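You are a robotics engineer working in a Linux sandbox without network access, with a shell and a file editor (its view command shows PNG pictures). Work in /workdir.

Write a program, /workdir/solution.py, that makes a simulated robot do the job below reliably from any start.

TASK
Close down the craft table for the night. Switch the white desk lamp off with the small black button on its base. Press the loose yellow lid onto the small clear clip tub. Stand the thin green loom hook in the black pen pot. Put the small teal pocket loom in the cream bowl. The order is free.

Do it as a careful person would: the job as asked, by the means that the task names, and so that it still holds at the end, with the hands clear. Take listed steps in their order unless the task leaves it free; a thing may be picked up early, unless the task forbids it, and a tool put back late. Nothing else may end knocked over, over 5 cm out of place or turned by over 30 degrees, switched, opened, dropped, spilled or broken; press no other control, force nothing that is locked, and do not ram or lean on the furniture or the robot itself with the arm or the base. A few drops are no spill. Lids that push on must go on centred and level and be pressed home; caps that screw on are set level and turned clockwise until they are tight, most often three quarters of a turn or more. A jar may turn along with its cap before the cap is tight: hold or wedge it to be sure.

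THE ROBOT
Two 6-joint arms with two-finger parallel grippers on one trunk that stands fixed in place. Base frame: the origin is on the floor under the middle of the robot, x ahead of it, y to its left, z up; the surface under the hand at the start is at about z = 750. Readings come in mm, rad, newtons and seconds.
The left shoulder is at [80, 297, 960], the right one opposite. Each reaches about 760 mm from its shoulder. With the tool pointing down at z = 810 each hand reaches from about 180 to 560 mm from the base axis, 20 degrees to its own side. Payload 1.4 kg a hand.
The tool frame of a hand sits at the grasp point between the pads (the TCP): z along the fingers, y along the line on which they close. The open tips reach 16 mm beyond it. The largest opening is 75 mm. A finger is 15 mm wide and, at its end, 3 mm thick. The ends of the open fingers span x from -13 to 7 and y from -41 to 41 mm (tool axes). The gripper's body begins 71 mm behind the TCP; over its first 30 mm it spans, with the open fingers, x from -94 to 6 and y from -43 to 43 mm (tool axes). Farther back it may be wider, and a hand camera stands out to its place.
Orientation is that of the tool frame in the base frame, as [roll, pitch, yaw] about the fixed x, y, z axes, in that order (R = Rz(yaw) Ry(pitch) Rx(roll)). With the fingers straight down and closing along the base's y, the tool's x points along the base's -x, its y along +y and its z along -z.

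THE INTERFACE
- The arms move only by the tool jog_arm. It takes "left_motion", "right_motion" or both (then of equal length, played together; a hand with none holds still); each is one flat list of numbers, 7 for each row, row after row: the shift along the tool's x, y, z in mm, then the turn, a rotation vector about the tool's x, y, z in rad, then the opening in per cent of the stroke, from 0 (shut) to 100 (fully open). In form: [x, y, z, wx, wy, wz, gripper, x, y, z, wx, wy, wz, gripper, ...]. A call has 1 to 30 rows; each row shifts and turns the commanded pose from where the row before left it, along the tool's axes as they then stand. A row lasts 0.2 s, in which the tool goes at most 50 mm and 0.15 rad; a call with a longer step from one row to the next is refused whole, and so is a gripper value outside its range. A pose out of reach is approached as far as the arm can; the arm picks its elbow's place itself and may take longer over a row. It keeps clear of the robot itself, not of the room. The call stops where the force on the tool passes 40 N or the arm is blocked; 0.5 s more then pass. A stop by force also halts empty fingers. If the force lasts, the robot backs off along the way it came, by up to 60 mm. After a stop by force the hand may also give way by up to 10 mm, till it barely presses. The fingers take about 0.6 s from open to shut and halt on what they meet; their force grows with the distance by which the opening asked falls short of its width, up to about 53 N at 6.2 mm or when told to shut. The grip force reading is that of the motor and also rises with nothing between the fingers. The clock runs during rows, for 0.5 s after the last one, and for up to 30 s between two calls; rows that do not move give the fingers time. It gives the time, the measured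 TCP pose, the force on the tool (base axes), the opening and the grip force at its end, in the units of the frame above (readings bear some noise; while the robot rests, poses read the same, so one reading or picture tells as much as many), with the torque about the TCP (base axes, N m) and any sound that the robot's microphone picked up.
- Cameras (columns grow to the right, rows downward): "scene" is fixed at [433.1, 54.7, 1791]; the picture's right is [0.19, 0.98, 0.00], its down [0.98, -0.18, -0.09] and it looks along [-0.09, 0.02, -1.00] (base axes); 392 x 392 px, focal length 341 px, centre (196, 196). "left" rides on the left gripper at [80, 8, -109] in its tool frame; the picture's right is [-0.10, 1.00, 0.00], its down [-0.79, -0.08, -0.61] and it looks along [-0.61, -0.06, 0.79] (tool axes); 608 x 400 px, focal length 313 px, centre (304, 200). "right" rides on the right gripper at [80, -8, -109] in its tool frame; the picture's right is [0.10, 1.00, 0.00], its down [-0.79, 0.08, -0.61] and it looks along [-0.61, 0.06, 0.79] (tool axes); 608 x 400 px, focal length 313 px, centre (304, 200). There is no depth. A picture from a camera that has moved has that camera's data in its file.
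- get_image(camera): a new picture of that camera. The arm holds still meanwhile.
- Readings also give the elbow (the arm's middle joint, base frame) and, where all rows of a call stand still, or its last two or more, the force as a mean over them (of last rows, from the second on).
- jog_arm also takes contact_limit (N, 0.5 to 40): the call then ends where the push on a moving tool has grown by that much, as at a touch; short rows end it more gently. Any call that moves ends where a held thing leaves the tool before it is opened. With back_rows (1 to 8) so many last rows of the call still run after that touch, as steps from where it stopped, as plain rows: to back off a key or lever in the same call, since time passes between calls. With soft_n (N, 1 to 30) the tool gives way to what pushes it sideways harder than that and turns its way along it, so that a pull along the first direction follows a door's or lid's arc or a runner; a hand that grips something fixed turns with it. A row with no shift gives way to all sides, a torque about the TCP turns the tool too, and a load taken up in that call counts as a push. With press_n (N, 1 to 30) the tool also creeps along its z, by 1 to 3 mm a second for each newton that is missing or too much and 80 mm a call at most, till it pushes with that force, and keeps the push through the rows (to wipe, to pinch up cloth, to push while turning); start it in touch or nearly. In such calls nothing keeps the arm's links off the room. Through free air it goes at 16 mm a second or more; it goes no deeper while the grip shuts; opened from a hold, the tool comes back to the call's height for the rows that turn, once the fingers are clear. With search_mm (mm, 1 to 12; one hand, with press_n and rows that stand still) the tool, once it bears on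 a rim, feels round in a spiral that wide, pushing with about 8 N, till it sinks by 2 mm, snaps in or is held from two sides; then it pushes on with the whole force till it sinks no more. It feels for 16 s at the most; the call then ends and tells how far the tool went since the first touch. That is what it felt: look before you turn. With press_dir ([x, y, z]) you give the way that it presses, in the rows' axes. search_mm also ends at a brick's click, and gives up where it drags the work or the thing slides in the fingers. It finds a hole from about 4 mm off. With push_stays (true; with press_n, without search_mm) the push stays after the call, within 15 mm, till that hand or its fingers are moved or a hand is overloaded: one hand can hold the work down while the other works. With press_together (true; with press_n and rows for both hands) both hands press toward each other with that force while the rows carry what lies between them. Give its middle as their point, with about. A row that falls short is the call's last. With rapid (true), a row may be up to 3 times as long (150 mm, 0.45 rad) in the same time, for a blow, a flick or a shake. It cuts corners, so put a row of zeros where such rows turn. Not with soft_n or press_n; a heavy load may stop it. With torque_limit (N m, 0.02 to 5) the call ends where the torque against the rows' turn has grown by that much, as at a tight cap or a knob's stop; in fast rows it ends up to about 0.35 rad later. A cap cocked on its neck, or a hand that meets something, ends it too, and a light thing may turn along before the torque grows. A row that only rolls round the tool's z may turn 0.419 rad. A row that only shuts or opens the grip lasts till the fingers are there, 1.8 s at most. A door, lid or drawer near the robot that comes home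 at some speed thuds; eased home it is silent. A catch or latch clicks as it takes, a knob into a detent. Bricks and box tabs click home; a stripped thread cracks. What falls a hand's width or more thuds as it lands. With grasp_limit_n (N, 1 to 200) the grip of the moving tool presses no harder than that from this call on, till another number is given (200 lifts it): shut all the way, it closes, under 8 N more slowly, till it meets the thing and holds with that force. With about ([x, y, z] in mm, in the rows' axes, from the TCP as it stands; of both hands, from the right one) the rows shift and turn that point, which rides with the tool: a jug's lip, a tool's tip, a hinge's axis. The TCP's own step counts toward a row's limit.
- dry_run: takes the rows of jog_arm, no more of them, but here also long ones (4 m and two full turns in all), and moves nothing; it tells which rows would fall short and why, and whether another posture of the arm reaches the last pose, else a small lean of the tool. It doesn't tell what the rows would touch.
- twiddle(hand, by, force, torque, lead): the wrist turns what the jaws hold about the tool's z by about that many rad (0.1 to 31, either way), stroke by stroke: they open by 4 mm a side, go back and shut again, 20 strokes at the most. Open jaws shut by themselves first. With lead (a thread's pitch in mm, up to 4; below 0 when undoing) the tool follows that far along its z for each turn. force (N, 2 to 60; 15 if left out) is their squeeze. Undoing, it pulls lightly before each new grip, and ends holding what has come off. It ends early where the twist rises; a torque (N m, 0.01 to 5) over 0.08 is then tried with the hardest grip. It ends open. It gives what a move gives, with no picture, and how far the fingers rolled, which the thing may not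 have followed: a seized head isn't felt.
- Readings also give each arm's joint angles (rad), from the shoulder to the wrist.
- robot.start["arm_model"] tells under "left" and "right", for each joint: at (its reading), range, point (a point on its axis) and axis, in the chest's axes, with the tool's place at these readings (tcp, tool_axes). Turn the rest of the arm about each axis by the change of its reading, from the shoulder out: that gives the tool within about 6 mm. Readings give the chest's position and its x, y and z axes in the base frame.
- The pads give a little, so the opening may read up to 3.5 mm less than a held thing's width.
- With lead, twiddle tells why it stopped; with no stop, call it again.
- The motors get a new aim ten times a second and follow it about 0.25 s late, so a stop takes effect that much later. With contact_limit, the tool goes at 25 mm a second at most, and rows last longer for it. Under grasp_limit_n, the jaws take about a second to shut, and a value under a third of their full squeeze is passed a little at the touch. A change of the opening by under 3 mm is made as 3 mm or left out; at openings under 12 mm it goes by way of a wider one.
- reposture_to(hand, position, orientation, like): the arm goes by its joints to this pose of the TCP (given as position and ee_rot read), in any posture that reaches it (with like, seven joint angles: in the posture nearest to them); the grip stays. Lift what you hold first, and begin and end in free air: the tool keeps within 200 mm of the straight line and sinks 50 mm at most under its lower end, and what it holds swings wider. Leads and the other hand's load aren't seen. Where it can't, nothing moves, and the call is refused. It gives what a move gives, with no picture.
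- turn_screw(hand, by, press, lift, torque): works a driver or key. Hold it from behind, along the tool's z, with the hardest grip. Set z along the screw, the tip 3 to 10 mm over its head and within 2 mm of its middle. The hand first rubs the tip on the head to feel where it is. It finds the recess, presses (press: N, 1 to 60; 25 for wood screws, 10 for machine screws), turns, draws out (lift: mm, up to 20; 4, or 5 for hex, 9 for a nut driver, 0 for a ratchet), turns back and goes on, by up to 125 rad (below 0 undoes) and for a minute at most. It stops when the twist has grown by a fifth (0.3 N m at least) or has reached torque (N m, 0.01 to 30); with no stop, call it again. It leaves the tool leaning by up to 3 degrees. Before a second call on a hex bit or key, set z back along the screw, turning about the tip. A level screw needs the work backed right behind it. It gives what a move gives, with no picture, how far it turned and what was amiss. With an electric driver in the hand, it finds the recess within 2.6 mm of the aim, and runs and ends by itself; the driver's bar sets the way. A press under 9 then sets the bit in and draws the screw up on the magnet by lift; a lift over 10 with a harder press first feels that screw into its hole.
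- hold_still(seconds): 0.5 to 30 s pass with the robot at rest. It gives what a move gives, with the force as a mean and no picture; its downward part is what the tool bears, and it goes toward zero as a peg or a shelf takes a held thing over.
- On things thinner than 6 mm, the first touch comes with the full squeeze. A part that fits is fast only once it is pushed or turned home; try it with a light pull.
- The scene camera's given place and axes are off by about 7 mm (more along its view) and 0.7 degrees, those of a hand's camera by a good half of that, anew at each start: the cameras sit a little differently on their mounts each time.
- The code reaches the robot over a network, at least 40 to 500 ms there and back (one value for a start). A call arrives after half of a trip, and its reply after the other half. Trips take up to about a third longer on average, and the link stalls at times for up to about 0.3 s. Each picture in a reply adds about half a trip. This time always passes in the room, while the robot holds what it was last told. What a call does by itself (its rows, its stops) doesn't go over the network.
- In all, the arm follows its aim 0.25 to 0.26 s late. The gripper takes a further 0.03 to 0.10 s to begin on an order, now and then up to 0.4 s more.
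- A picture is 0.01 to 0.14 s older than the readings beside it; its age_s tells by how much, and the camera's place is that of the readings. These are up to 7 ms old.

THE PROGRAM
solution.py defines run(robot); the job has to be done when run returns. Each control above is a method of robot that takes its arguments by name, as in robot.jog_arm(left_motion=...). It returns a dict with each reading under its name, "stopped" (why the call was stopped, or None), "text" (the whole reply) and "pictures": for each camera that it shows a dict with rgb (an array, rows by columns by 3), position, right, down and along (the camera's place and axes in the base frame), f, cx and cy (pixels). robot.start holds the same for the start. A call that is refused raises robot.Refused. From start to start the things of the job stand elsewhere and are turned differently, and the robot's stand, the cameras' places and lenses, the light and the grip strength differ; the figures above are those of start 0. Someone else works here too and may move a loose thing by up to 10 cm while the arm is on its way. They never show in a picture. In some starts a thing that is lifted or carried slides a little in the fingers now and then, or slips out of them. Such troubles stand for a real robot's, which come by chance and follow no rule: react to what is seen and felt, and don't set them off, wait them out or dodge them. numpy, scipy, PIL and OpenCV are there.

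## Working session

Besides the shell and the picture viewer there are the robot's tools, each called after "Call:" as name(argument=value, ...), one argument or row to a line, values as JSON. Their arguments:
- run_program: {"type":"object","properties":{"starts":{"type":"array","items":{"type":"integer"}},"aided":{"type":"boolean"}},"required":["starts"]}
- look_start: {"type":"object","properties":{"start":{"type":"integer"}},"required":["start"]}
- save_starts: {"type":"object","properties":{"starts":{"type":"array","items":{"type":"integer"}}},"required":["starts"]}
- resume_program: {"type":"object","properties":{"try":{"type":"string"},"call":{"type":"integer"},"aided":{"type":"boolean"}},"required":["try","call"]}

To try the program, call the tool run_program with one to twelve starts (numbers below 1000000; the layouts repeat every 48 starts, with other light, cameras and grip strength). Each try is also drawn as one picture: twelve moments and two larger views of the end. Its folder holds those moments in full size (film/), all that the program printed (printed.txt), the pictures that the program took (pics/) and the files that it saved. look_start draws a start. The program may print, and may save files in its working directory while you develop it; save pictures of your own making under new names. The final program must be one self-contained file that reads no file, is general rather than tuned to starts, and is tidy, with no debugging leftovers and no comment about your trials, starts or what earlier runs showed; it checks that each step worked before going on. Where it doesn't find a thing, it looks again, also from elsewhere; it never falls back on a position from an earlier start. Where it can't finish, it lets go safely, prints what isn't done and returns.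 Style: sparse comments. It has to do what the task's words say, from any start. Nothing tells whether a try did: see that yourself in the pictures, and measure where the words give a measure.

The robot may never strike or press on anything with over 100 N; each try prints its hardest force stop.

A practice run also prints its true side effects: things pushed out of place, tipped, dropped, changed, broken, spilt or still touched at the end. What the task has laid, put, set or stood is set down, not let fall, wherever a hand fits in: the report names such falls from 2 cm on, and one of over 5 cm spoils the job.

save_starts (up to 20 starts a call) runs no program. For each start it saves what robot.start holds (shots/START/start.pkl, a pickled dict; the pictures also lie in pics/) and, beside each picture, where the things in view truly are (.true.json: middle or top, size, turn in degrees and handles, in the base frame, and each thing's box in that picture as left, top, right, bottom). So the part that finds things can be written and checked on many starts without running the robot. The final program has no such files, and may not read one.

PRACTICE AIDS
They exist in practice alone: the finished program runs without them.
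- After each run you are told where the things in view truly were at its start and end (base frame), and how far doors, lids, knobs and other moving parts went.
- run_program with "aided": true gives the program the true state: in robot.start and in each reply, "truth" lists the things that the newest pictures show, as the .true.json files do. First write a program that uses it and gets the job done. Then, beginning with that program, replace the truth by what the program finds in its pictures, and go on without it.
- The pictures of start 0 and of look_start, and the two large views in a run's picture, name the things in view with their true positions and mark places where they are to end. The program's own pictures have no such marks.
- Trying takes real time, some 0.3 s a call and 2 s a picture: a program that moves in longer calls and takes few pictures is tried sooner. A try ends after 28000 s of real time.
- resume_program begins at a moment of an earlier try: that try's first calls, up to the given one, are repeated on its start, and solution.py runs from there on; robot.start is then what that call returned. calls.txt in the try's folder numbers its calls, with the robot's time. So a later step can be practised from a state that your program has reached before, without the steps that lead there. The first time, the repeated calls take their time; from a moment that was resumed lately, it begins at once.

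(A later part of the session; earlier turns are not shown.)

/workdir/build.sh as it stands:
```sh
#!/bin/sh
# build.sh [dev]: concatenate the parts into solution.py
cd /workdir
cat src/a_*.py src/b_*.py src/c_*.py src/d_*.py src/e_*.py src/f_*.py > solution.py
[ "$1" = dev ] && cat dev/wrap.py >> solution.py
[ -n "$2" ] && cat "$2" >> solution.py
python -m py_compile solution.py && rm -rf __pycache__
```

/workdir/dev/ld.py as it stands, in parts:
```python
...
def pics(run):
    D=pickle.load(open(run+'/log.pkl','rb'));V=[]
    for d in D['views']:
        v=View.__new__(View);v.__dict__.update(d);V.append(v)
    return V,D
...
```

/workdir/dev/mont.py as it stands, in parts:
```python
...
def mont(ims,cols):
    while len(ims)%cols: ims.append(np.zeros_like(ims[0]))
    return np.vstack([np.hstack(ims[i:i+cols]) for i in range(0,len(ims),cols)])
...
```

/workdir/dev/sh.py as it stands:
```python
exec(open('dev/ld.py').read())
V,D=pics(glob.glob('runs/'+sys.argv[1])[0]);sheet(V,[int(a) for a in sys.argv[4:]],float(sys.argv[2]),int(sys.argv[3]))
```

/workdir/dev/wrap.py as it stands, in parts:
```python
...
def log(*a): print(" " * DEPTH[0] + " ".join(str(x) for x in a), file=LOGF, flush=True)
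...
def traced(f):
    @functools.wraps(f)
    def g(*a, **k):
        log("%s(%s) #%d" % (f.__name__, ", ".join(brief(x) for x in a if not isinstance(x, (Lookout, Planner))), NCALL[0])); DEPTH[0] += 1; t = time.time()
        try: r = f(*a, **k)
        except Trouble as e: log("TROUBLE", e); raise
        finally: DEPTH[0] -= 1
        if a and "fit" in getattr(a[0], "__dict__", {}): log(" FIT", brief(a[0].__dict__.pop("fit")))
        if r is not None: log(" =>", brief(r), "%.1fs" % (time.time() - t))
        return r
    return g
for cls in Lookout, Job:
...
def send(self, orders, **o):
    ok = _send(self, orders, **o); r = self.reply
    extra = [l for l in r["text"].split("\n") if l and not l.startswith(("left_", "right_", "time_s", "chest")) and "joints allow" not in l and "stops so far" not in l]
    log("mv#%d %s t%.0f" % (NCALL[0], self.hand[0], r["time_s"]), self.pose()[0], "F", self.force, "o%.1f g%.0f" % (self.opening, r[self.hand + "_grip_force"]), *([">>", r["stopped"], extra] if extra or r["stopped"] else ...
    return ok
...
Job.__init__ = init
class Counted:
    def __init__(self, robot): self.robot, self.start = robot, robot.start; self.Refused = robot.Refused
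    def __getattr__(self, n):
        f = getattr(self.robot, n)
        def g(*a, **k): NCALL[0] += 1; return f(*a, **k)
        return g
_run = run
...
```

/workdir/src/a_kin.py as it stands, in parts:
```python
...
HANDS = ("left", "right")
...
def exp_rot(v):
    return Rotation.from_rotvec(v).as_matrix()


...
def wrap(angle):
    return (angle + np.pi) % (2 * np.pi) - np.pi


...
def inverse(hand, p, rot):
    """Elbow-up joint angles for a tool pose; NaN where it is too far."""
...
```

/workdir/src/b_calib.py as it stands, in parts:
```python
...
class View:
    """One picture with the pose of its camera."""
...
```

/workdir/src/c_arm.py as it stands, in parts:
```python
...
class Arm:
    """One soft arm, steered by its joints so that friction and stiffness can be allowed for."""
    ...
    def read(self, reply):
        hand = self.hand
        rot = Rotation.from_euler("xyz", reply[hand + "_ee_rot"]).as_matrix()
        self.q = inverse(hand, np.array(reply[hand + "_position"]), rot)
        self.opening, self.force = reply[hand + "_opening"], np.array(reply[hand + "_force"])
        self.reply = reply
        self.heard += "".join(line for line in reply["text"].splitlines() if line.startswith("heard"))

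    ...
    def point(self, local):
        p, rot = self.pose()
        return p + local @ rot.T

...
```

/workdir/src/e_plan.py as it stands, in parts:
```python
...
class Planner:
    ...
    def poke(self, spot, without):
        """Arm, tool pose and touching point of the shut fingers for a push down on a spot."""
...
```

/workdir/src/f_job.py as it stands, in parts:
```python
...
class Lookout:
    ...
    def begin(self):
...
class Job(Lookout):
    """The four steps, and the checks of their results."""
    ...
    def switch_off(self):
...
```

View /workdir/runs/010_start9/film.png

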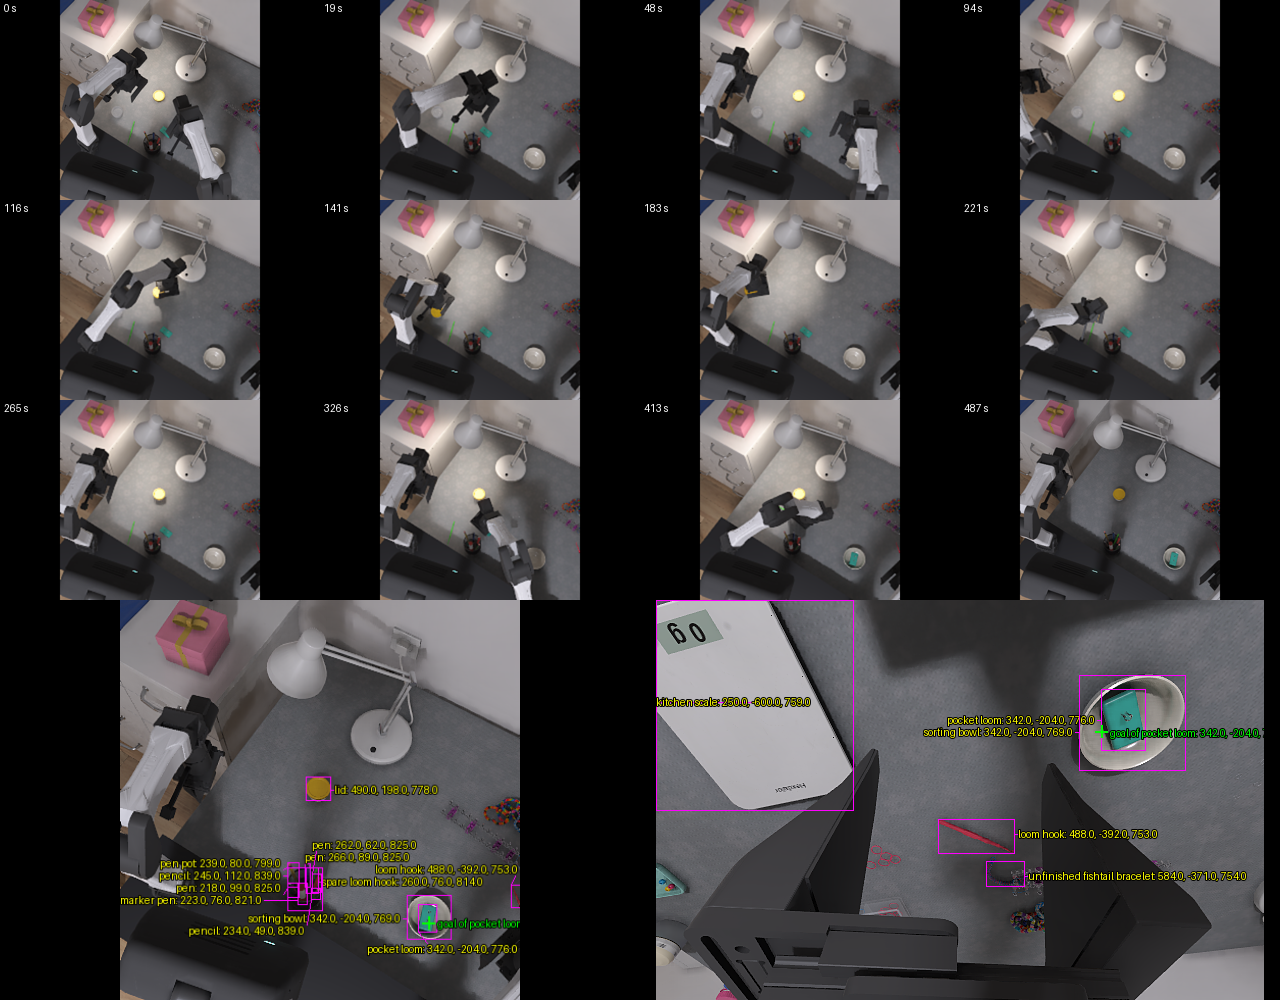

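```bash
cd /workdir; grep -n -A32 "^close_tub" runs/010_start1/log.txt | cut -c1-180 | sed -n 12,75p | grep -E "pic|pick|bring|see_hold|Hold|TROUBLE"; grep -n "see_hold" -B3 -A3 runs/010_start1/log.txt | cut -c1-170 | head -40;  for s in 1 2 3 7; do echo == $s; grep -A32 "^switch_off" runs/010_start$s/log.txt | cut -c1-190 | sed -n '/poke/,$p' | head -26; done
```

```text
87-     pic 17 left ties 6 slack [-0.5 -0.2  0.6  0.5 -0.9 -1.1]
93-   => [left, Hold(lid [-2.2  0.  17.6] tilt 20), R(z=[0. 0. 1.]), None] 0.1s
94-  pick(left, Hold(lid [-2.2  0.  17.6] tilt 20), R(z=[0. 0. 1.])) #38
97-   pic 18 left ties 6 slack [ 0.4  0.1  0.4  1.5 -0.8 -0.1]
150-    pic 20 left ties 6 slack [ 0.8  0.4 -0.2 -0.8  0.4 -0.2]
162-     pic 21 left ties 6 slack [-0.3 -0.1  0.1  0.6 -0.2  0.1]
168-   => [left, Hold(lid [-2.2  0.  17.6] tilt 20), R(z=[0. 0. 1.]), None] 0.1s
169-  pick(left, Hold(lid [-2.2  0.  17.6] tilt 20), R(z=[0. 0. 1.])) #74
172-   pic 22 left ties 6 slack [-0.1  0.5 -0.5  1.6 -1.7 -0.3]
115-  mv#51 l t112 [437.9 114.4 939.6] F [ 1.7  0.5 -1.6] o64.6 g19
116-  mv#52 l t114 [430.3 317.1 904.1] F [ 1.7 -0.4  2.1] o64.6 g20
117-  pic 19 left ties 6 slack [ 0.5 -0.1  0.6 -0.1 -0.   0.2]
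118:  see_hold(left, Hold(lid [-2.2  0.  17.6] tilt 20), view) #53
119-   TROUBLE the lid sits badly in the fingers
120-  TROUBLE the lid sits badly in the fingers
121- TROUBLE the lid sits badly in the fingers
--
186-  mv#83 l t181 [ 458.9   44.  1004.9] F [ 2.6 -0.9  0.4] o64.8 g20
187-  mv#84 l t184 [436.4 314.8 904.5] F [ 2.4  0.2 -1. ] o64.8 g20
188-  pic 23 left ties 6 slack [-0.7 -0.4 -0.2  0.3 -0.9 -0.6]
189:  see_hold(left, Hold(lid [-2.2  0.  17.6] tilt 20), view) #85
190-   TROUBLE the lid sits badly in the fingers
191-  TROUBLE the lid sits badly in the fingers
192- TROUBLE the lid sits badly in the fingers
--
263-  mv#121 l t249 [398.6 231.1 854.2] F [ 5.5 -1.8 -0.6] o64.6 g21
264-  mv#122 l t250 [432.  317.2 900.4] F [-2.3  0.4 -2.2] o64.6 g21
265-  pic 27 left ties 6 slack [ 0.3 -0.5 -0.6  0.   0.3  0.2]
266:  see_hold(left, Hold(lid [-2.2  0.  17.6] tilt 20), view) #123
267-   TROUBLE the lid sits badly in the fingers
268-  TROUBLE the lid sits badly in the fingers
269- TROUBLE the lid sits badly in the fingers
--
342-  mv#161 l t319 [ 314.7 -151.4  972.6] F [-1.4  2.7  0.7] o33.0 g26
343-  mv#162 l t322 [ 317.8 -149.6  868.8] F [-0.2  2.1 -0.3] o33.0 g26
344-  pic 31 left ties 5 slack [-0.1  1.2 -0.6  0.3 -0.6 -0. ]
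345:  see_hold(left, Hold(loom [-4.9  0.  17. ] tilt 42), view) #163
346-   FIT [-2.98 -0.42 -4.66 -0.    0.14  0.  ]
347-   => 4.19 0.1s
348-  measure([view], bowl, [ 337.15 -160.08    0.  ]) #163
--
571-  mv#262 l t496 [429.  249.3 882.4] F [ 3.6 -0.7 -1.2] o65.1 g22
572-  mv#263 l t498 [432.2 314.9 903.7] F [ 2.8 -1.1  0.5] o65.1 g21
573-  pic 48 left ties 6 slack [-0.6  0.3 -0.3  0.5  0.2 -1.3]
574:  see_hold(left, Hold(lid [-2.2  0.  17.6] tilt 20), view) #264
575-   FIT [ 0.99  0.03 -0.01  0.02  0.    0.  ]
576-   => 0.00 0.1s
577-  measure([view], tub, [446.6  316.62   0.  ]) #264
--
== 1
 poke([729.66 114.75 775.  ], [lamp]) #232
  => [left, [719.89 117.46 787.34], R(z=[ 0.74 -0.2  -0.64]), [ 0.   -2.94 15.7 ]] 0.0s
 mv#233 l t452 [677.4 125.9 833.2] F [ 5.5 -1.9 -1.7] o0.0 g43
 pic 43 left ties 6 slack [ 0.1  0.3 -1.9 -0.3 -0.4  0. ]
 measure_button(view, [729.66 114.75   0.05]) #234
  => [729.5  114.98   0.05] 0.0s
 mv#235 l t455 [721.6 116.7 801.4] F [-8.9  1.9  2.5] o0.0 g42
 settle(left, [719.73 117.69 796.34], R(z=[ 0.74 -0.2  -0.64]), 1.50) #235
  mv#236 l t457 [719.8 118.4 798.3] F [ 2.9 -1.1  2.1] o0.0 g42
 lower(left, [719.73 117.69 788.34], R(z=[ 0.74 -0.2  -0.64])) #236
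  mv#237 l t458 [719.3 118.3 795.4] F [-10.9   3.4   2.7] o0.0 g42
  mv#238 l t459 [719.  118.2 792.2] F [-6.4  2.1  2. ] o0.0 g42
  mv#239 l t460 [721.7 118.6 791. ] F [-6.7  2.5  2.4] o0.0 g42
  mv#240 l t461 [720.2 118.1 789.8] F [ 2.2 -0.3 -2.1] o0.0 g42
  mv#241 l t462 [719.6 118.6 788.5] F [-5.   2.7  1. ] o0.0 g42
  => 0.16 3.3s
 press(left, [ 0.   -2.94 15.7 ], [2, 4, 6, 9, 12], click) #241
== 2
 poke([763.57 143.23 775.  ], [lamp]) #137
  => [left, [751.74 145.86 785.42], R(z=[ 0.85 -0.19 -0.5 ]), [-0.   -2.97 15.7 ]] 0.0s
 mv#138 l t266 [708.4 160.  827.9] F [-2.1  1.1  0.5] o0.0 g40
 pic 34 left ties 3 slack [ 0.3  0.2 -0.8 -0.7  0.4 -0.1]
 measure_button(view, [763.57 143.23   0.08]) #139
  => [762.98 142.67   0.08] 0.0s
 mv#140 l t269 [750.4 145.3 793. ] F [-8.1  3.2  3.1] o0.0 g39
 settle(left, [751.16 145.31 794.42], R(z=[ 0.85 -0.19 -0.5 ]), 1.50) #140
 lower(left, [751.16 145.31 786.42], R(z=[ 0.85 -0.19 -0.5 ])) #140
  mv#141 l t270 [750.7 145.2 791.1] F [-8.7  1.9  2. ] o0.0 g40
  mv#142 l t271 [752.6 145.6 792. ] F [-2.5 -0.2  1. ] o0.0 g40
  mv#143 l t272 [750.8 145.9 788.1] F [12.1 -3.5 -3.3] o0.0 g39
  mv#144 l t274 [752.8 143.5 788.9] F [-12.7   3.8   5.1] o0.0 g39
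  mv#145 l t275 [751.2 145.7 784.4] F [ 8.9 -3.1 -3.6] o0.0 g40 >> None ['heard: click']
  => -1.98 4.7s
 press(left, [-0.   -2.97 15.7 ], [2, 4, 6, 9, 12], click) #145
  mv#146 l t276 [751.1 145.7 784.1] F [ 6.8 -3.  -2.1] o0.0 g40
  => True 1.2s
 mv#147 l t277 [747.  147.9 788.2] F [-1.8  0.8 -0.7] o0.0 g40
 mv#148 l t279 [705.9 156.  827.9] F [ 6.7 -2.  -2.6] o0.0 g40
 pic 35 left ties 4 slack [-0.1 -0.3 -0.1  0.4 -0.3  0.8]
 FIT [0.05, 0.01]
== 3
 poke([727.41  31.54 775.  ], [lamp]) #173
  => [left, [716.17  36.06 785.42], R(z=[ 0.8  -0.32 -0.5 ]), [-0.   -2.97 15.7 ]] 0.0s
 mv#174 r t346 [ 252.5 -364.5  983.4] F [ 3.6 -0.1  1.6] o75.1 g0
 mv#175 l t351 [528.6  87.1 899.3] F [ 2.8 -3.1  0.7] o8.2 g0
 mv#176 l t353 [668.   56.  822.3] F [-8.7  4.6  3.6] o0.3 g0
 pic 43 left ties 4 slack [ 0.4 -0.5 -0.5 -0.   0.1  0.3]
 measure_button(view, [727.41  31.54   0.08]) #177
  => [726.59  33.43   0.08] 0.0s
 mv#178 l t356 [717.8  38.1 798.1] F [-7.6  3.2  3. ] o0.3 g0
 settle(left, [715.35  37.95 794.42], R(z=[ 0.8  -0.32 -0.5 ]), 1.50) #178
  mv#179 l t357 [717.   36.6 798.1] F [ 2.7 -2.2 -3.2] o0.3 g0
  mv#180 l t359 [715.4  38.8 794.2] F [ 1.5 -0.7 -0.3] o0.3 g0
 lower(left, [715.35  37.95 786.42], R(z=[ 0.8  -0.32 -0.5 ])) #180
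  mv#181 l t360 [714.2  38.6 790.2] F [-5.2  2.9  1.6] o0.3 g0
  mv#182 l t361 [714.8  38.3 784.9] F [-6.7  3.3  3.4] o0.3 g0
  => -1.56 1.9s
 press(left, [-0.   -2.97 15.7 ], [2, 4, 6, 9, 12], click) #182
  mv#183 l t362 [714.4  37.9 782.9] F [-3.3  2.   5.1] o0.3 g0 >> None ['heard: click']
  mv#184 l t363 [715.6  37.3 785.3] F [-6.4  2.9  2.6] o0.3 g0
  => True 2.1s
 mv#185 l t364 [714.2  37.3 794.8] F [11.7 -4.9 -4.1] o0.3 g0
 mv#186 l t366 [673.5  56.6 825.8] F [ 5.8 -1.6 -2.7] o0.3 g0
 pic 44 left ties 2 slack [ 0.1 -0.7  0.8 -0.3  0.4 -0.4]
== 7
 poke([ 748.22 -344.86  775.  ], [lamp]) #123
  => [right, [ 739.68 -344.3   790.15], R(z=[ 0.82 -0.05 -0.57]), [ 7.5  0.  15.7]] 0.0s
 mv#124 r t257 [ 697.3 -343.3  837.4] F [-0.2  0.5  2.2] o0.0 g37
 pic 34 right ties 3 slack [-0.4 -0.5  0.1 -0.3  0.5  0.9]
 measure_button(view, [ 748.22 -344.86   -0.72]) #125
  => [ 745.78 -344.91   -0.72] 0.0s
 mv#126 r t261 [ 736.2 -343.9  798.6] F [-14.8   0.2   2.2] o0.0 g38
 settle(right, [ 737.23 -344.35  799.15], R(z=[ 0.82 -0.05 -0.57]), 1.50) #126
 lower(right, [ 737.23 -344.35  791.15], R(z=[ 0.82 -0.05 -0.57])) #126
  mv#127 r t262 [ 737.5 -344.3  796.7] F [-0.5  0.5  0.7] o0.0 g38
  mv#128 r t263 [ 737.1 -342.8  794.2] F [ 4.1 -0.4 -1. ] o0.0 g38
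  mv#129 r t264 [ 735.  -345.6  789.5] F [-0.2  0.4  0.9] o0.0 g38
  => -1.61 2.4s
 press(right, [ 7.5  0.  15.7], [2, 4, 6, 9, 12], click) #129
  mv#130 r t265 [ 734.5 -345.9  788.1] F [-3.7  1.2  4.2] o0.0 g38 >> None ['heard: click']
  mv#131 r t266 [ 735.8 -346.6  789.3] F [-11.5   0.5   1.7] o0.0 g38
  => True 1.8s
 mv#132 r t268 [ 737.1 -343.5  797.7] F [-1.2  0.1 -3.6] o0.0 g38
 mv#133 r t269 [ 695.9 -341.7  837.9] F [ 7.5 -0.1 -1.5] o0.0 g38
 pic 35 right ties 3 slack [ 1.2 -0.1 -0.   0.5  2.5  1.9]
 FIT [-0.01, -0.01]
lamp_is_off() #134
 => True 0.0s
```

```bash
cd /workdir; python -c "
import cv2,glob,numpy as np,sys
sys.path.insert(0,'dev');from mont import mont
ims=[]
for s in (1,2,3,4,7):
    f=sorted(glob.glob('runs/010_start%d/film/*'%s));print(f[0],f[-1],len(f))
    im=cv2.imread('runs/010_start%d/film.png'%s)
    ims+= [cv2.resize(im[0:200,60:260],(256,256)),cv2.resize(im[400:600,1020:1220],(256,256))]
cv2.imwrite('dev/m.png',mont(ims,4))
"
```

```text
runs/010_start1/film/00_0s.png runs/010_start1/film/11_530s.png 12
runs/010_start2/film/00_0s.png runs/010_start2/film/11_286s.png 12
runs/010_start3/film/00_0s.png runs/010_start3/film/11_375s.png 12
runs/010_start4/film/00_0s.png runs/010_start4/film/11_339s.png 12
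runs/010_start7/film/00_0s.png runs/010_start7/film/11_274s.png 12
```

View /workdir/dev/m.png

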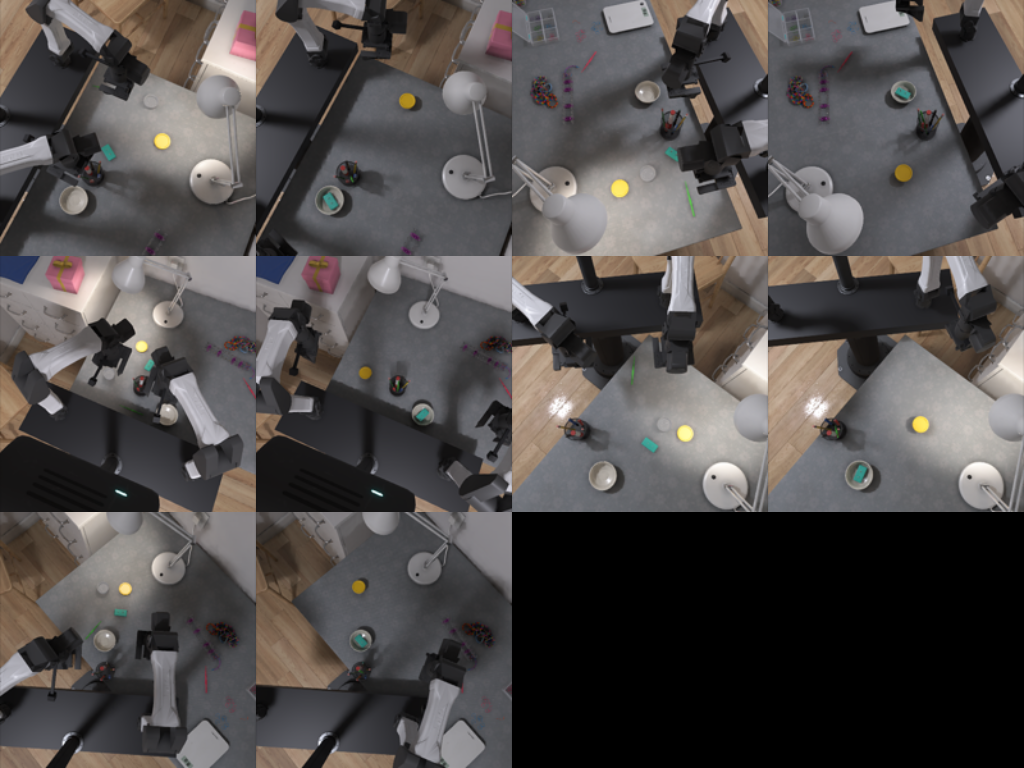

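```bash
cd /workdir; for s in 1 4; do echo == $s; grep -A45 "^switch_off" runs/010_start$s/log.txt | cut -c1-190 | sed -n '/lower/,/FIT/p' | head -26; done; cat > dev/q1.py <<'E'
exec(open('dev/ld.py').read())
ims=[]
for s,i in ((1,43),(2,34),(3,43),(7,34),(4,None),(9,None)):
    V,D=pics('runs/010_start%d'%s)
    if i is None:
        L=open('runs/010_start%d/log.txt'%s).read().split('poke(')[1]
        i=int(L.split('pic ')[1].split()[0])
    for k in (i,i+1):
        g=V[k].rgb.mean(axis=2)
        print(s,k,g[V[k].free>0].mean().round(1),np.percentile(g[V[k].free>0],[10,50,90]))
        ims.append(cv2.resize(V[k].rgb[...,::-1],None,fx=.5,fy=.5))
cv2.imwrite('dev/m.png',mont(ims,4))
E
python dev/q1.py
```

```text
== 1
 lower(left, [719.73 117.69 788.34], R(z=[ 0.74 -0.2  -0.64])) #236
  mv#237 l t458 [719.3 118.3 795.4] F [-10.9   3.4   2.7] o0.0 g42
  mv#238 l t459 [719.  118.2 792.2] F [-6.4  2.1  2. ] o0.0 g42
  mv#239 l t460 [721.7 118.6 791. ] F [-6.7  2.5  2.4] o0.0 g42
  mv#240 l t461 [720.2 118.1 789.8] F [ 2.2 -0.3 -2.1] o0.0 g42
  mv#241 l t462 [719.6 118.6 788.5] F [-5.   2.7  1. ] o0.0 g42
  => 0.16 3.3s
 press(left, [ 0.   -2.94 15.7 ], [2, 4, 6, 9, 12], click) #241
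  mv#242 l t463 [717.  119.1 782.9] F [-5.   1.4  2.7] o0.0 g43 >> None ['heard: click']
  mv#243 l t464 [717.8 118.8 784.2] F [-8.2  3.6  2.6] o0.0 g43
  => True 1.5s
 mv#244 l t465 [718.4 119.4 786.1] F [ 7.5 -2.  -6.1] o0.0 g43
 mv#245 l t467 [680.8 126.4 850.7] F [ 4.3 -1.1 -0.8] o0.0 g42
 pic 44 left ties 6 slack [ 0.3 -0.3 -1.1 -0.6 -0.6  0.5]
 FIT [0.05, -0.14]
== 4
 lower(left, [750.13 392.26 788.34], R(z=[ 0.76  0.1  -0.64])) #169
  mv#170 l t317 [749.5 392.3 794.9] F [ 7.9  1.2 -2.9] o0.0 g40
  mv#171 l t318 [750.3 392.2 793.4] F [4.1 0.1 0.3] o0.0 g40
  mv#172 l t319 [750.9 392.2 795.9] F [-5.8  0.   1. ] o0.0 g40
  mv#173 l t320 [750.8 392.1 794.6] F [1.1 0.1 0.9] o0.0 g40
  mv#174 l t321 [749.7 392.3 791.6] F [-4.  -0.4  2.6] o0.0 g40
  mv#175 l t322 [750.1 392.9 791. ] F [-7.5 -0.9  2. ] o0.0 g40
  mv#176 l t324 [750.1 392.4 791. ] F [2.  0.6 0. ] o0.0 g40
  mv#177 l t324 [750.  392.2 789.2] F [-8.  -0.7  2.3] o0.0 g40
  mv#178 l t326 [751.8 391.3 788.4] F [-15.4  -1.3   3.9] o0.0 g40
  => 0.02 7.9s
 press(left, [ 0.   -2.94 15.7 ], [2, 4, 6, 9, 12], click) #178
  mv#179 l t326 [749.6 391.3 782.6] F [0.6 0.1 1. ] o0.0 g41 >> None ['heard: click']
  mv#180 l t327 [750.  392.9 785.1] F [-12.7   0.    3.1] o0.0 g40
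  => True 2.2s
 mv#181 l t329 [749.5 391.2 786.7] F [12.7  0.2 -5.2] o0.0 g41
 mv#182 l t330 [705.6 388.7 839. ] F [ 8.9  1.7 -1.1] o0.0 g40 >> None ['heard: click']
 pic 39 left ties 4 slack [ 0.5 -0.6 -0.2  0.3  0.7 -0.7]
 FIT [0.19, 0.17]
1 43 157.5 [104.  169.  186.3]
1 44 129.6 [ 89.  109.  183.3]
2 34 154.6 [100.  162.3 172.7]
2 35 114.3 [ 56.   98.  170.7]
3 43 163.5 [103.7 171.3 189. ]
3 44 126.5 [ 57.3 106.3 190. ]
7 34 162.0 [ 94.  169.  205.3]
7 35 110.0 [ 66.3 109.3 152.7]
4 38 151.4 [103. 157. 186.]
4 39 162.6 [110.  168.7 198.7]
9 54 128.6 [ 86.  138.  159.3]
9 55 113.5 [ 63.7 106.  159.3]
```

View /workdir/dev/m.png

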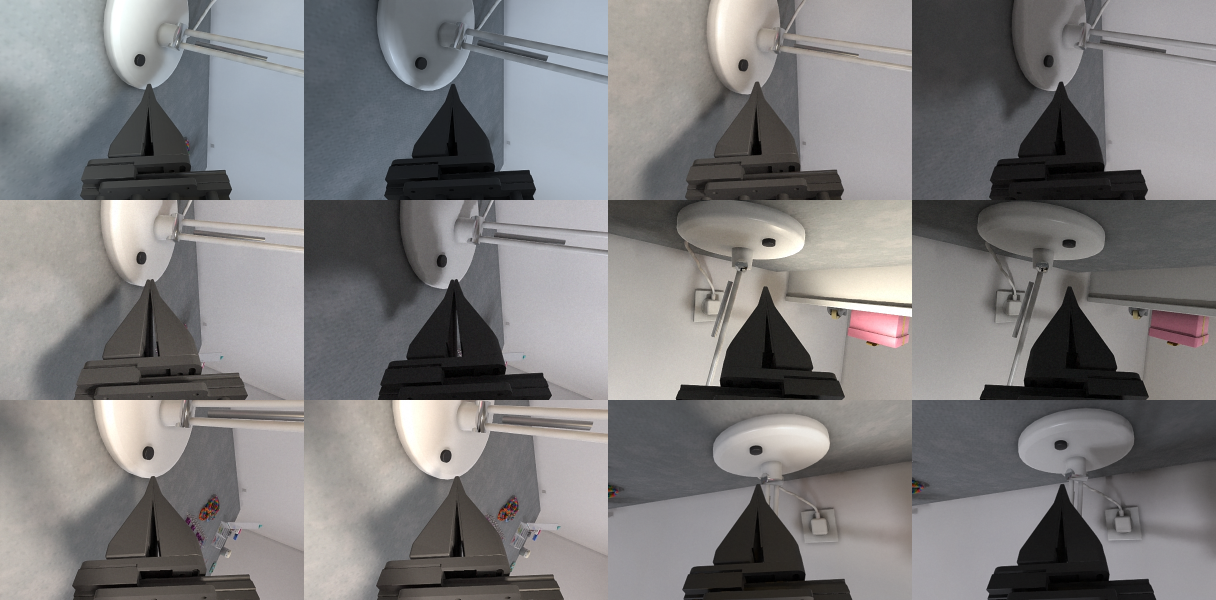

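```bash
cd /workdir; sed -n 240,247p runs/010_start1/calls.txt | cut -c1-300; cat src/a_kin.py | sed -n 1,136p
```

```text
240 460.9 s jog_arm
241 461.9 s jog_arm
242 462.8 s jog_arm
243 463.6 s jog_arm
244 465.1 s jog_arm
245 466.7 s jog_arm
246 466.9 s get_image
247 471.2 s jog_arm
"""Close down the craft table: lid on the tub, loom in the bowl, hook in the pot, lamp off.

Lengths are in mm, angles in rad. The arms are calibrated on the spot from the grain of the
table top, so that things and hands are known in one frame.
"""
import copy
import itertools

import cv2
import numpy as np
from scipy.optimize import least_squares
from scipy.spatial.distance import cdist
from scipy.spatial.transform import Rotation

TABLE = 750.0
HANDS = ("left", "right")
SIDE = {"left": 1, "right": -1}
OTHER = {"left": "right", "right": "left"}
UP = np.array([0.0, 0.0, 1.0])
DEG = np.pi / 180


class Trouble(Exception):
    """A step did not work out."""


# ---------------------------------------------------------------- kinematics

JOINTS = [0, 1, 3, 4, 5, 6]
LOW = np.array([-2.583, -1.536, 0.035, -1.536, 0.035, -2.059])
HIGH = np.array([3.019, 2.059, 3.054, 1.536, 3.107, 2.059])
FLANGE = np.array([[0.0, 0, 1], [0, 1, 0], [-1, 0, 0]])
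WRIST_TO_TCP = np.array([44.0, 0, 166.4])
STROKE = 75.0


def turn(axis, angle):
    """Rotation matrices about x, y or z (0, 1, 2), for any array of angles."""
    i, j = (axis + 1) % 3, (axis + 2) % 3
    m = np.zeros(np.shape(angle) + (3, 3))
    m[..., axis, axis] = 1
    m[..., i, i] = m[..., j, j] = np.cos(angle)
    m[..., j, i] = np.sin(angle)
    m[..., i, j] = -m[..., j, i]
    return m


def exp_rot(v):
    return Rotation.from_rotvec(v).as_matrix()


def log_rot(m):
    return Rotation.from_matrix(m).as_rotvec()


def apply(m, v):
    return np.einsum("...ij,...j->...i", m, v)


def unit(v):
    return v / np.linalg.norm(v, axis=-1, keepdims=True)


def norm(v):
    return np.linalg.norm(v, axis=-1)


def heading(angle):
    return np.array([np.cos(angle), np.sin(angle), 0.0])


def bearing(v):
    return np.arctan2(v[1], v[0])


def wrap(angle):
    return (angle + np.pi) % (2 * np.pi) - np.pi


def at_height(p, z):
    return np.array([p[0], p[1], z])


def shoulder(hand):
    return np.array([60.0, 300.0 * SIDE[hand], 960.0])


def aim(yaw, tilt=0.0, roll=0.0):
    """Tool axes with the fingers down, swung by tilt towards yaw, then rolled."""
    return turn(2, yaw) @ turn(1, -tilt) @ np.diag([-1.0, 1, -1]) @ turn(2, roll)


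def links(hand, q):
    """Origins and axes of upper arm, forearm, wrist and tool."""
    s = SIDE[hand]
    base = turn(2, -s * q[..., 0])
    p1, r1 = shoulder(hand) + 20 * base[..., 0], base @ turn(1, q[..., 1])
    p2, r2 = p1 + 264 * r1[..., 2], r1 @ turn(1, q[..., 2] - np.pi / 2)
    p3, r3 = p2 + r2 @ [245.0, 0, 60], r2 @ turn(1, q[..., 3])
    r4 = r3 @ turn(2, s * (q[..., 4] - np.pi / 2)) @ turn(0, -s * q[..., 5]) @ FLANGE
    return (p1, r1), (p2, r2), (p3, r3), (p3 + 74 * r3[..., 0] + r4 @ WRIST_TO_TCP, r4)


def forward(hand, q):
    return links(hand, q)[-1]


def inverse(hand, p, rot):
    """Elbow-up joint angles for a tool pose; NaN where it is too far."""
    s = SIDE[hand]
    w = p - rot @ WRIST_TO_TCP - shoulder(hand)
    swing = np.arctan2(w[..., 1], w[..., 0])
    m = turn(2, -swing) @ rot @ FLANGE.T
    pitch = np.arctan2(-m[..., 2, 0], m[..., 0, 0])
    x = np.hypot(w[..., 0], w[..., 1]) - 20 - 74 * np.cos(pitch)
    z = w[..., 2] + 74 * np.sin(pitch)
    upper, fore = 264.0, np.hypot(245, 60)
    cosine = (x * x + z * z - upper ** 2 - fore ** 2) / (2 * upper * fore)
    bend = np.arccos(np.where(np.abs(cosine) <= 1, cosine, np.nan))
    q2 = np.arctan2(x, z) - np.arctan2(fore * np.sin(bend), upper + fore * np.cos(bend))
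    q3 = bend + np.arctan2(60, 245)
    q5 = s * np.arcsin(np.clip(m[..., 1, 0], -1, 1)) + np.pi / 2
    q6 = s * np.arctan2(m[..., 1, 2], m[..., 1, 1])
    return np.stack([-s * swing, q2, q3, pitch - q2 - q3 + np.pi / 2, q5, q6], axis=-1)


def in_range(q, margin=0.04):
    return np.all((q > LOW + margin) & (q < HIGH - margin), axis=-1)


def jacobian(hand, q):
    """Shift and turn of the tool for each joint, 6 x 6."""
    p, rot = forward(hand, q)
    moved, turned = forward(hand, q + 1e-5 * np.eye(6))
    return np.hstack([moved - p, log_rot(turned @ rot.T)]).T / 1e-5
```

```bash
cd /workdir; python - <<'E'
s=open('dev/wrap.py').read()
s=s.replace('''        def g(*a, **k): NCALL[0] += 1; return f(*a, **k)
''','''        def g(*a, **k):
            NCALL[0] += 1; r = f(*a, **k)
            for h in HANDS:
                if h + "_motion" in k:
                    p, R = CMD[h]
                    for row in np.reshape(k[h + "_motion"], (-1, 7)): p, R = p + R @ row[:3], R @ exp_rot(row[3:6])
                    CMD[h] = (p, R) if not (r["stopped"] or "out of reach" in r["text"]) else posed(r, h)
            return r
''').replace('''class Counted:
    def __init__(self, robot): self.robot,''','''CMD = {}
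def posed(r, h): return np.array(r[h + "_position"]), Rotation.from_euler("xyz", r[h + "_ee_rot"]).as_matrix()
class Counted:
    def __init__(self, robot): CMD.update({h: posed(robot.start, h) for h in HANDS}); self.robot,''').replace('''"o%.1f g%.0f" % (self.opening, r[self.hand + "_grip_force"]),''','''"o%.1f g%.0f" % (self.opening, r[self.hand + "_grip_force"]), "lag", np.round(np.nan_to_num(1e3 * (inverse(self.hand, *CMD[self.hand]) - self.q))).astype(int),''')
open('dev/wrap.py','w').write(s)
E
cat > dev/x_lamp.py <<'E'

def _run(robot):
    job = Job(robot); job.begin()
    s2 = Arm.send
    def send(self, orders, **o):
        ok = s2(self, orders, **o)
        if self.point(np.array([0,0,15.7]))[2] < 782:
            v = View(robot.get_image(camera=self.hand)["pictures"][self.hand], self.hand, self.q, self.sense); EXTRA.append(v); log("extra pic", len(EXTRA) - 1)
        return ok
    Arm.send = send
    job.switch_off()
E
./build.sh dev dev/x_lamp.py
```

```text
(no output)
```

Call:
run_program(
  starts=[1,4],
)

```text
start 1: the program ran to its end; ended at 104 s after 56 calls; force stops 0; side effects: none; picture: runs/011_start1/film.png
truly, at the start (base frame, mm): desk lamp switch middle [720.0, 133.0, 772.0], slid to -0.0 (shut 0.0, open 2.0); clip tub middle [432.0, 327.0, 765.0], turned 140.0 degrees; spare loom hook middle [244.0, 306.0, 753.0], turned -166.0 degrees; pen pot top [358.0, -38.0, 754.0], turned -1.0 degrees; pocket loom middle [369.0, 69.0, 761.0], turned -33.0 degrees; sorting bowl top [336.0, -151.0, 757.0], turned 92.0 degrees; pencil middle [342.0, -66.0, 839.0], turned 62.0 degrees; pen middle [345.0, -13.0, 825.0], turned -65.0 degrees; marker pen middle [341.0, -36.0, 821.0], turned 106.0 degrees; pencil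 middle [374.0, -10.0, 839.0], turned -120.0 degrees; pen middle [373.0, -62.0, 825.0], turned 119.0 degrees; pen middle [386.0, -39.0, 825.0], turned -179.0 degrees; pen pot middle [358.0, -38.0, 799.0], turned -1.0 degrees; sorting bowl middle [336.0, -151.0, 769.0], turned 92.0 degrees; lid middle [540.0, 200.0, 755.0], turned -90.0 degrees
truly, at the end (base frame, mm): desk lamp switch middle [720.0, 133.0, 772.0], slid to -0.0 (shut 0.0, open 2.0); clip tub middle [432.0, 327.0, 765.0], turned 140.0 degrees; pen pot top [358.0, -38.0, 754.0], turned -1.0 degrees; pocket loom middle [369.0, 69.0, 761.0], turned -33.0 degrees; sorting bowl top [336.0, -151.0, 757.0], turned 92.0 degrees; desk lamp middle [714.0, 219.0, 978.0], turned -143.0 degrees; desk lamp cord middle [917.0, 140.0, 794.0]; sorting bowl middle [336.0, -151.0, 769.0], turned 92.0 degrees; pencil middle [374.0, -10.0, 839.0], turned -120.0 degrees; kitchen scale middle [300.0, -600.0, 759.0], turned -90.0 degrees; pencil middle [342.0, -66.0, 839.0], turned 62.0 degrees; pen middle [386.0, -39.0, 825.0], turned -179.0 degrees; pen middle [373.0, -62.0, 825.0], turned 119.0 degrees; pen middle [345.0, -13.0, 825.0], turned -65.0 degrees; loom hook middle [538.0, -392.0, 753.0], turned 48.0 degrees; pen pot middle [358.0, -38.0, 799.0], turned -1.0 degrees
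truly, parts that move: desk lamp switch slides from 0 (shut) to 2 (open) mm: -0 at the start, -0 to 1.2 on the way, -0 at the end

start 4: the program ran to its end; ended at 103 s after 51 calls; force stops 0; side effects: none; picture: runs/011_start4/film.png
truly, at the start (base frame, mm): desk lamp switch middle [768.0, 392.0, 772.0], slid to -0.0 (shut 0.0, open 2.0); clip tub middle [551.0, 231.0, 765.0], turned 44.0 degrees; spare loom hook middle [308.0, 131.0, 753.0], turned 169.0 degrees; pen pot top [537.0, -105.0, 754.0], turned -163.0 degrees; pocket loom middle [623.0, 165.0, 761.0], turned -132.0 degrees; sorting bowl top [716.0, -25.0, 757.0], turned -46.0 degrees; pen middle [510.0, -112.0, 825.0], turned 18.0 degrees; pen middle [515.0, -86.0, 825.0], turned -44.0 degrees; pencil middle [530.0, -136.0, 839.0], turned 77.0 degrees; pencil middle [544.0, -74.0, 839.0], turned -101.0 degrees; marker pen middle [553.0, -102.0, 821.0], turned -57.0 degrees; pen middle [557.0, -125.0, 825.0], turned 132.0 degrees; pen pot middle [537.0, -105.0, 799.0], turned -163.0 degrees; lid middle [594.0, 311.0, 755.0], turned -45.0 degrees
truly, at the end (base frame, mm): desk lamp switch middle [768.0, 392.0, 772.0], slid to -0.0 (shut 0.0, open 2.0); clip tub middle [551.0, 231.0, 765.0], turned 44.0 degrees; spare loom hook middle [308.0, 131.0, 753.0], turned 169.0 degrees; pen pot top [537.0, -105.0, 754.0], turned -163.0 degrees; pocket loom middle [623.0, 165.0, 761.0], turned -132.0 degrees; sorting bowl top [716.0, -25.0, 757.0], turned -46.0 degrees; desk lamp middle [703.0, 448.0, 978.0], turned -98.0 degrees; lid middle [594.0, 311.0, 755.0], turned -45.0 degrees; pencil middle [530.0, -136.0, 839.0], turned 77.0 degrees; pen middle [510.0, -112.0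, 825.0], turned 18.0 degrees; band drawer middle [574.0, 51.0, 651.0], slid to 0.0 (shut 0.0, open 280.0); peg loom middle [985.0, 91.0, 761.0], turned 126.0 degrees; pen middle [515.0, -86.0, 825.0], turned -44.0 degrees; flame loom bracelet middle [1033.0, 137.0, 756.0]; pen middle [557.0, -125.0, 825.0], turned 132.0 degrees; sorting bowl middle [716.0, -25.0, 769.0], turned -46.0 degrees
truly, parts that move: desk lamp switch slides from 0 (shut) to 2 (open) mm: -0 at the start, -0 to 1.9 on the way, -0 at the end; band drawer slides from 0 (shut) to 280 (open) mm: 0 at the start, 0 to 0 on the way, 0 at the end
```

```bash
cd /workdir; for s in 1 4; do echo == $s; sed -n '/poke/,$p' runs/011_start$s/log.txt | cut -c1-170; done
```

```text
== 1
 poke([726.11 114.92 775.  ], [lamp]) #35
  => [left, [716.34 117.64 787.34], R(z=[ 0.74 -0.21 -0.64]), [ 0.   -2.94 15.7 ]] 0.0s
 mv#36 l t86 [675.5 126.6 836.1] F [-8.9  3.4  3.5] o0.0 g42 lag [  3  16 -16   0   4  -1]
 pic 17 left ties 6 slack [-0.8 -0.5  1.3 -0.1 -0.4  0.3]
 measure_button(view, [726.11 114.92   0.05]) #37
  => [727.61 114.51   0.05] 0.0s
 mv#38 l t89 [717.5 113.8 797.4] F [-5.3  1.3  2. ] o0.0 g42 lag [ -6  18 -16   5   1  -1]
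 settle(left, [717.85 117.22 796.34], R(z=[ 0.74 -0.21 -0.64]), 1.50) #38
  mv#39 l t90 [717.4 118.7 794.6] F [-8.9  2.8  1.8] o0.0 g41 lag [ -4   3 -15   7  -5  -1]
  mv#40 l t92 [719.2 115.7 798.3] F [-9.5  3.9  1.2] o0.0 g42 lag [ -1   4 -10   3  -1   3]
  mv#41 l t93 [718.7 117.6 798.1] F [ 4.9 -1.6 -0.2] o0.0 g43 lag [-1 -7  6 -8  7  1]
 lower(left, [717.85 117.22 788.34], R(z=[ 0.74 -0.21 -0.64])) #41
  mv#42 l t94 [718.1 117.7 796.6] F [ 1.3  0.2 -0.1] o0.0 g42 lag [ 1  6  1 -1  2 -2]
  mv#43 l t95 [717.7 117.5 795.7] F [0.5 0.6 2.6] o0.0 g42 lag [  1  22 -15  11  -3   6]
  mv#44 l t96 [716.3 117.8 790.3] F [-6.4  2.3  1.6] o0.0 g42 lag [  1  18 -16   6  -5   2]
  extra pic 18
  mv#46 l t97 [718.5 116.8 790.3] F [-9.   2.6  2.5] o0.0 g42 lag [  0  22 -17   1   1   1]
  extra pic 19
  mv#48 l t98 [718.4 117.1 787.1] F [-5.7  2.8  2.6] o0.0 g43 lag [ 1 15 -9  2  3  1]
  extra pic 20
  => -1.29 6.0s
 press(left, [ 0.   -2.94 15.7 ], [2, 4, 6, 9, 12], click) #49
  mv#50 l t99 [717.7 118.  786. ] F [ 3.1 -0.7  1.9] o0.0 g42 lag [ 2 33 -1 34 -4  8] >> None ['heard: click']
  extra pic 21
  mv#52 l t100 [718.9 116.9 787.2] F [-1.9  1.5  1. ] o0.0 g42 lag [ 1 14 -8  6  2  1]
  extra pic 22
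  => True 3.7s
 mv#54 l t102 [716.7 118.7 796.2] F [13.  -3.8 -3.8] o0.0 g42 lag [  0 -14  -7  15  -6  -6]
 mv#55 l t103 [676.5 131.5 835.5] F [ 8.7 -2.7 -2.4] o0.0 g43 lag [  6 -15   3  -7   4   7]
 pic 23 left ties 6 slack [-0.4  0.1  0.8  0.5  0.3  0.8]
 FIT [0.05, -0.01]
== 4
 poke([757.38 394.84 775.  ], [lamp]) #35
  => [left, [747.34 393.48 787.34], R(z=[ 0.76  0.1  -0.64]), [ 0.   -2.94 15.7 ]] 0.0s
 mv#36 l t90 [705.5 385.5 828.3] F [ 0.4  0.9 -0.7] o0.0 g40 lag [ -5 -20   9  -9  -3  -5]
 pic 17 left ties 3 slack [ 0.2 -0.1  0.1  0.2 -0.1 -0.6]
 measure_button(view, [757.38 394.84   0.87]) #37
  => [759.04 395.3    0.87] 0.0s
 mv#38 l t93 [750.6 394.7 805.5] F [-14.2  -1.5   2.1] o0.0 g40 lag [-4 17 -9  7 -6 -2]
 settle(left, [749.   393.94 796.34], R(z=[ 0.76  0.1  -0.64]), 1.50) #38
  mv#39 l t94 [749.3 394.3 795.7] F [-12.7  -1.5   3.3] o0.0 g41 lag [-2 15 -5  6 -1  6]
 lower(left, [749.   393.94 788.34], R(z=[ 0.76  0.1  -0.64])) #39
  mv#40 l t96 [748.4 393.5 791. ] F [1.9 0.4 0.9] o0.0 g40 lag [ 1 12  3  0  5 -5]
  extra pic 18
  mv#42 l t97 [750.7 395.1 792.9] F [ 6.6  0.4 -0.4] o0.0 g40 lag [ 3 13  2 -3  6 -4]
  mv#43 l t98 [747.9 394.8 787.9] F [ 1.2  1.  -0.8] o0.0 g40 lag [  2 -13  12  -3   2   5]
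  extra pic 19
  => -0.39 2.9s
 press(left, [ 0.   -2.94 15.7 ], [2, 4, 6, 9, 12], click) #44
  mv#45 l t99 [746.4 394.6 783.8] F [ 9.4  1.7 -0.7] o0.0 g40 lag [ 2  0 20 37 -4 10] >> None ['heard: click']
  extra pic 20
  mv#47 l t100 [747.3 395.  787.5] F [ 3.4  0.5 -1.4] o0.0 g40 lag [ 2 -9  2  5  2  4]
  extra pic 21
  => True 3.2s
 mv#49 l t101 [747.  394.6 796. ] F [14.1  1.5 -3. ] o0.0 g40 lag [  1 -22   4  -2  -6  -1]
 mv#50 l t103 [704.8 388.2 833.7] F [11.2  2.3 -2.8] o0.0 g40 lag [  2 -21  12 -14  -1   1]
 pic 22 left ties 4 slack [ 0.4  0.7  0.5 -0.7  0.4 -0.3]
 FIT [0.19, 0.16]
```

```bash
cd /workdir; python dev/sh.py 010_start1 1 2 19 48; grep -n "out of reach" -B12 -A8 runs/010_start3/log.txt | cut -c1-420
```

```text
248-     => [view] 3.1s
249-    measure([view], hook, [213.5   18.29]) #104
250-     => [215.08 -45.22   1.59] 0.0s
251-    => True 3.1s
252-  fetch(hook, arr(24, 3)) #104
253-   => [right, Hold(hook [30.  0. 16.] tilt 0), R(z=[0. 0. 1.]), [[ 415. -169.  750.], R(z=[0. 0. 1.])]] 2.1s
254-  pick(right, Hold(hook [30.  0. 16.] tilt 0), R(z=[0. 0. 1.])) #104
255-   mv#105 r t205 [207.1 -66.2 931.4] F [ 1.3  1.8 -0.1] o25.8 g0
256-   mv#106 r t207 [214.  -15.7 831.2] F [ 0.1 -0.6  1.5] o25.8 g0
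257-   pic 30 right ties 0 slack [0. 0. 0. 0. 0. 0.]
258-   measure([view], hook, [215.08 -45.22   1.59], [215.08 -45.22   1.59]) #107
259-    => [215.47 -43.9    1.58] 0.0s
260:   mv#108 r t209 [214.9 -12.3 787.6] F [-0.4 -0.2  0.9] o25.8 g0 >> None ["right hand out of reach, approached as far as the arm can: row 4 (row 4: the arm would meet the robot's body; short by 6.0 mm and 0.0 rad)"]
261-   TROUBLE a move was cut short
262-  TROUBLE a move was cut short
263- TROUBLE a move was cut short
264-recover() #108
265- set_grip(right, 35.80) #108
266-  mv#109 r t210 [214.8 -12.4 787.6] F [-0.4 -0.6  1. ] o36.0 g0
267- mv#110 r t212 [214.4 -15.3 836. ] F [ 0.1  0.4 -2.1] o36.0 g0
268-hook_is_in_pot() #110
```

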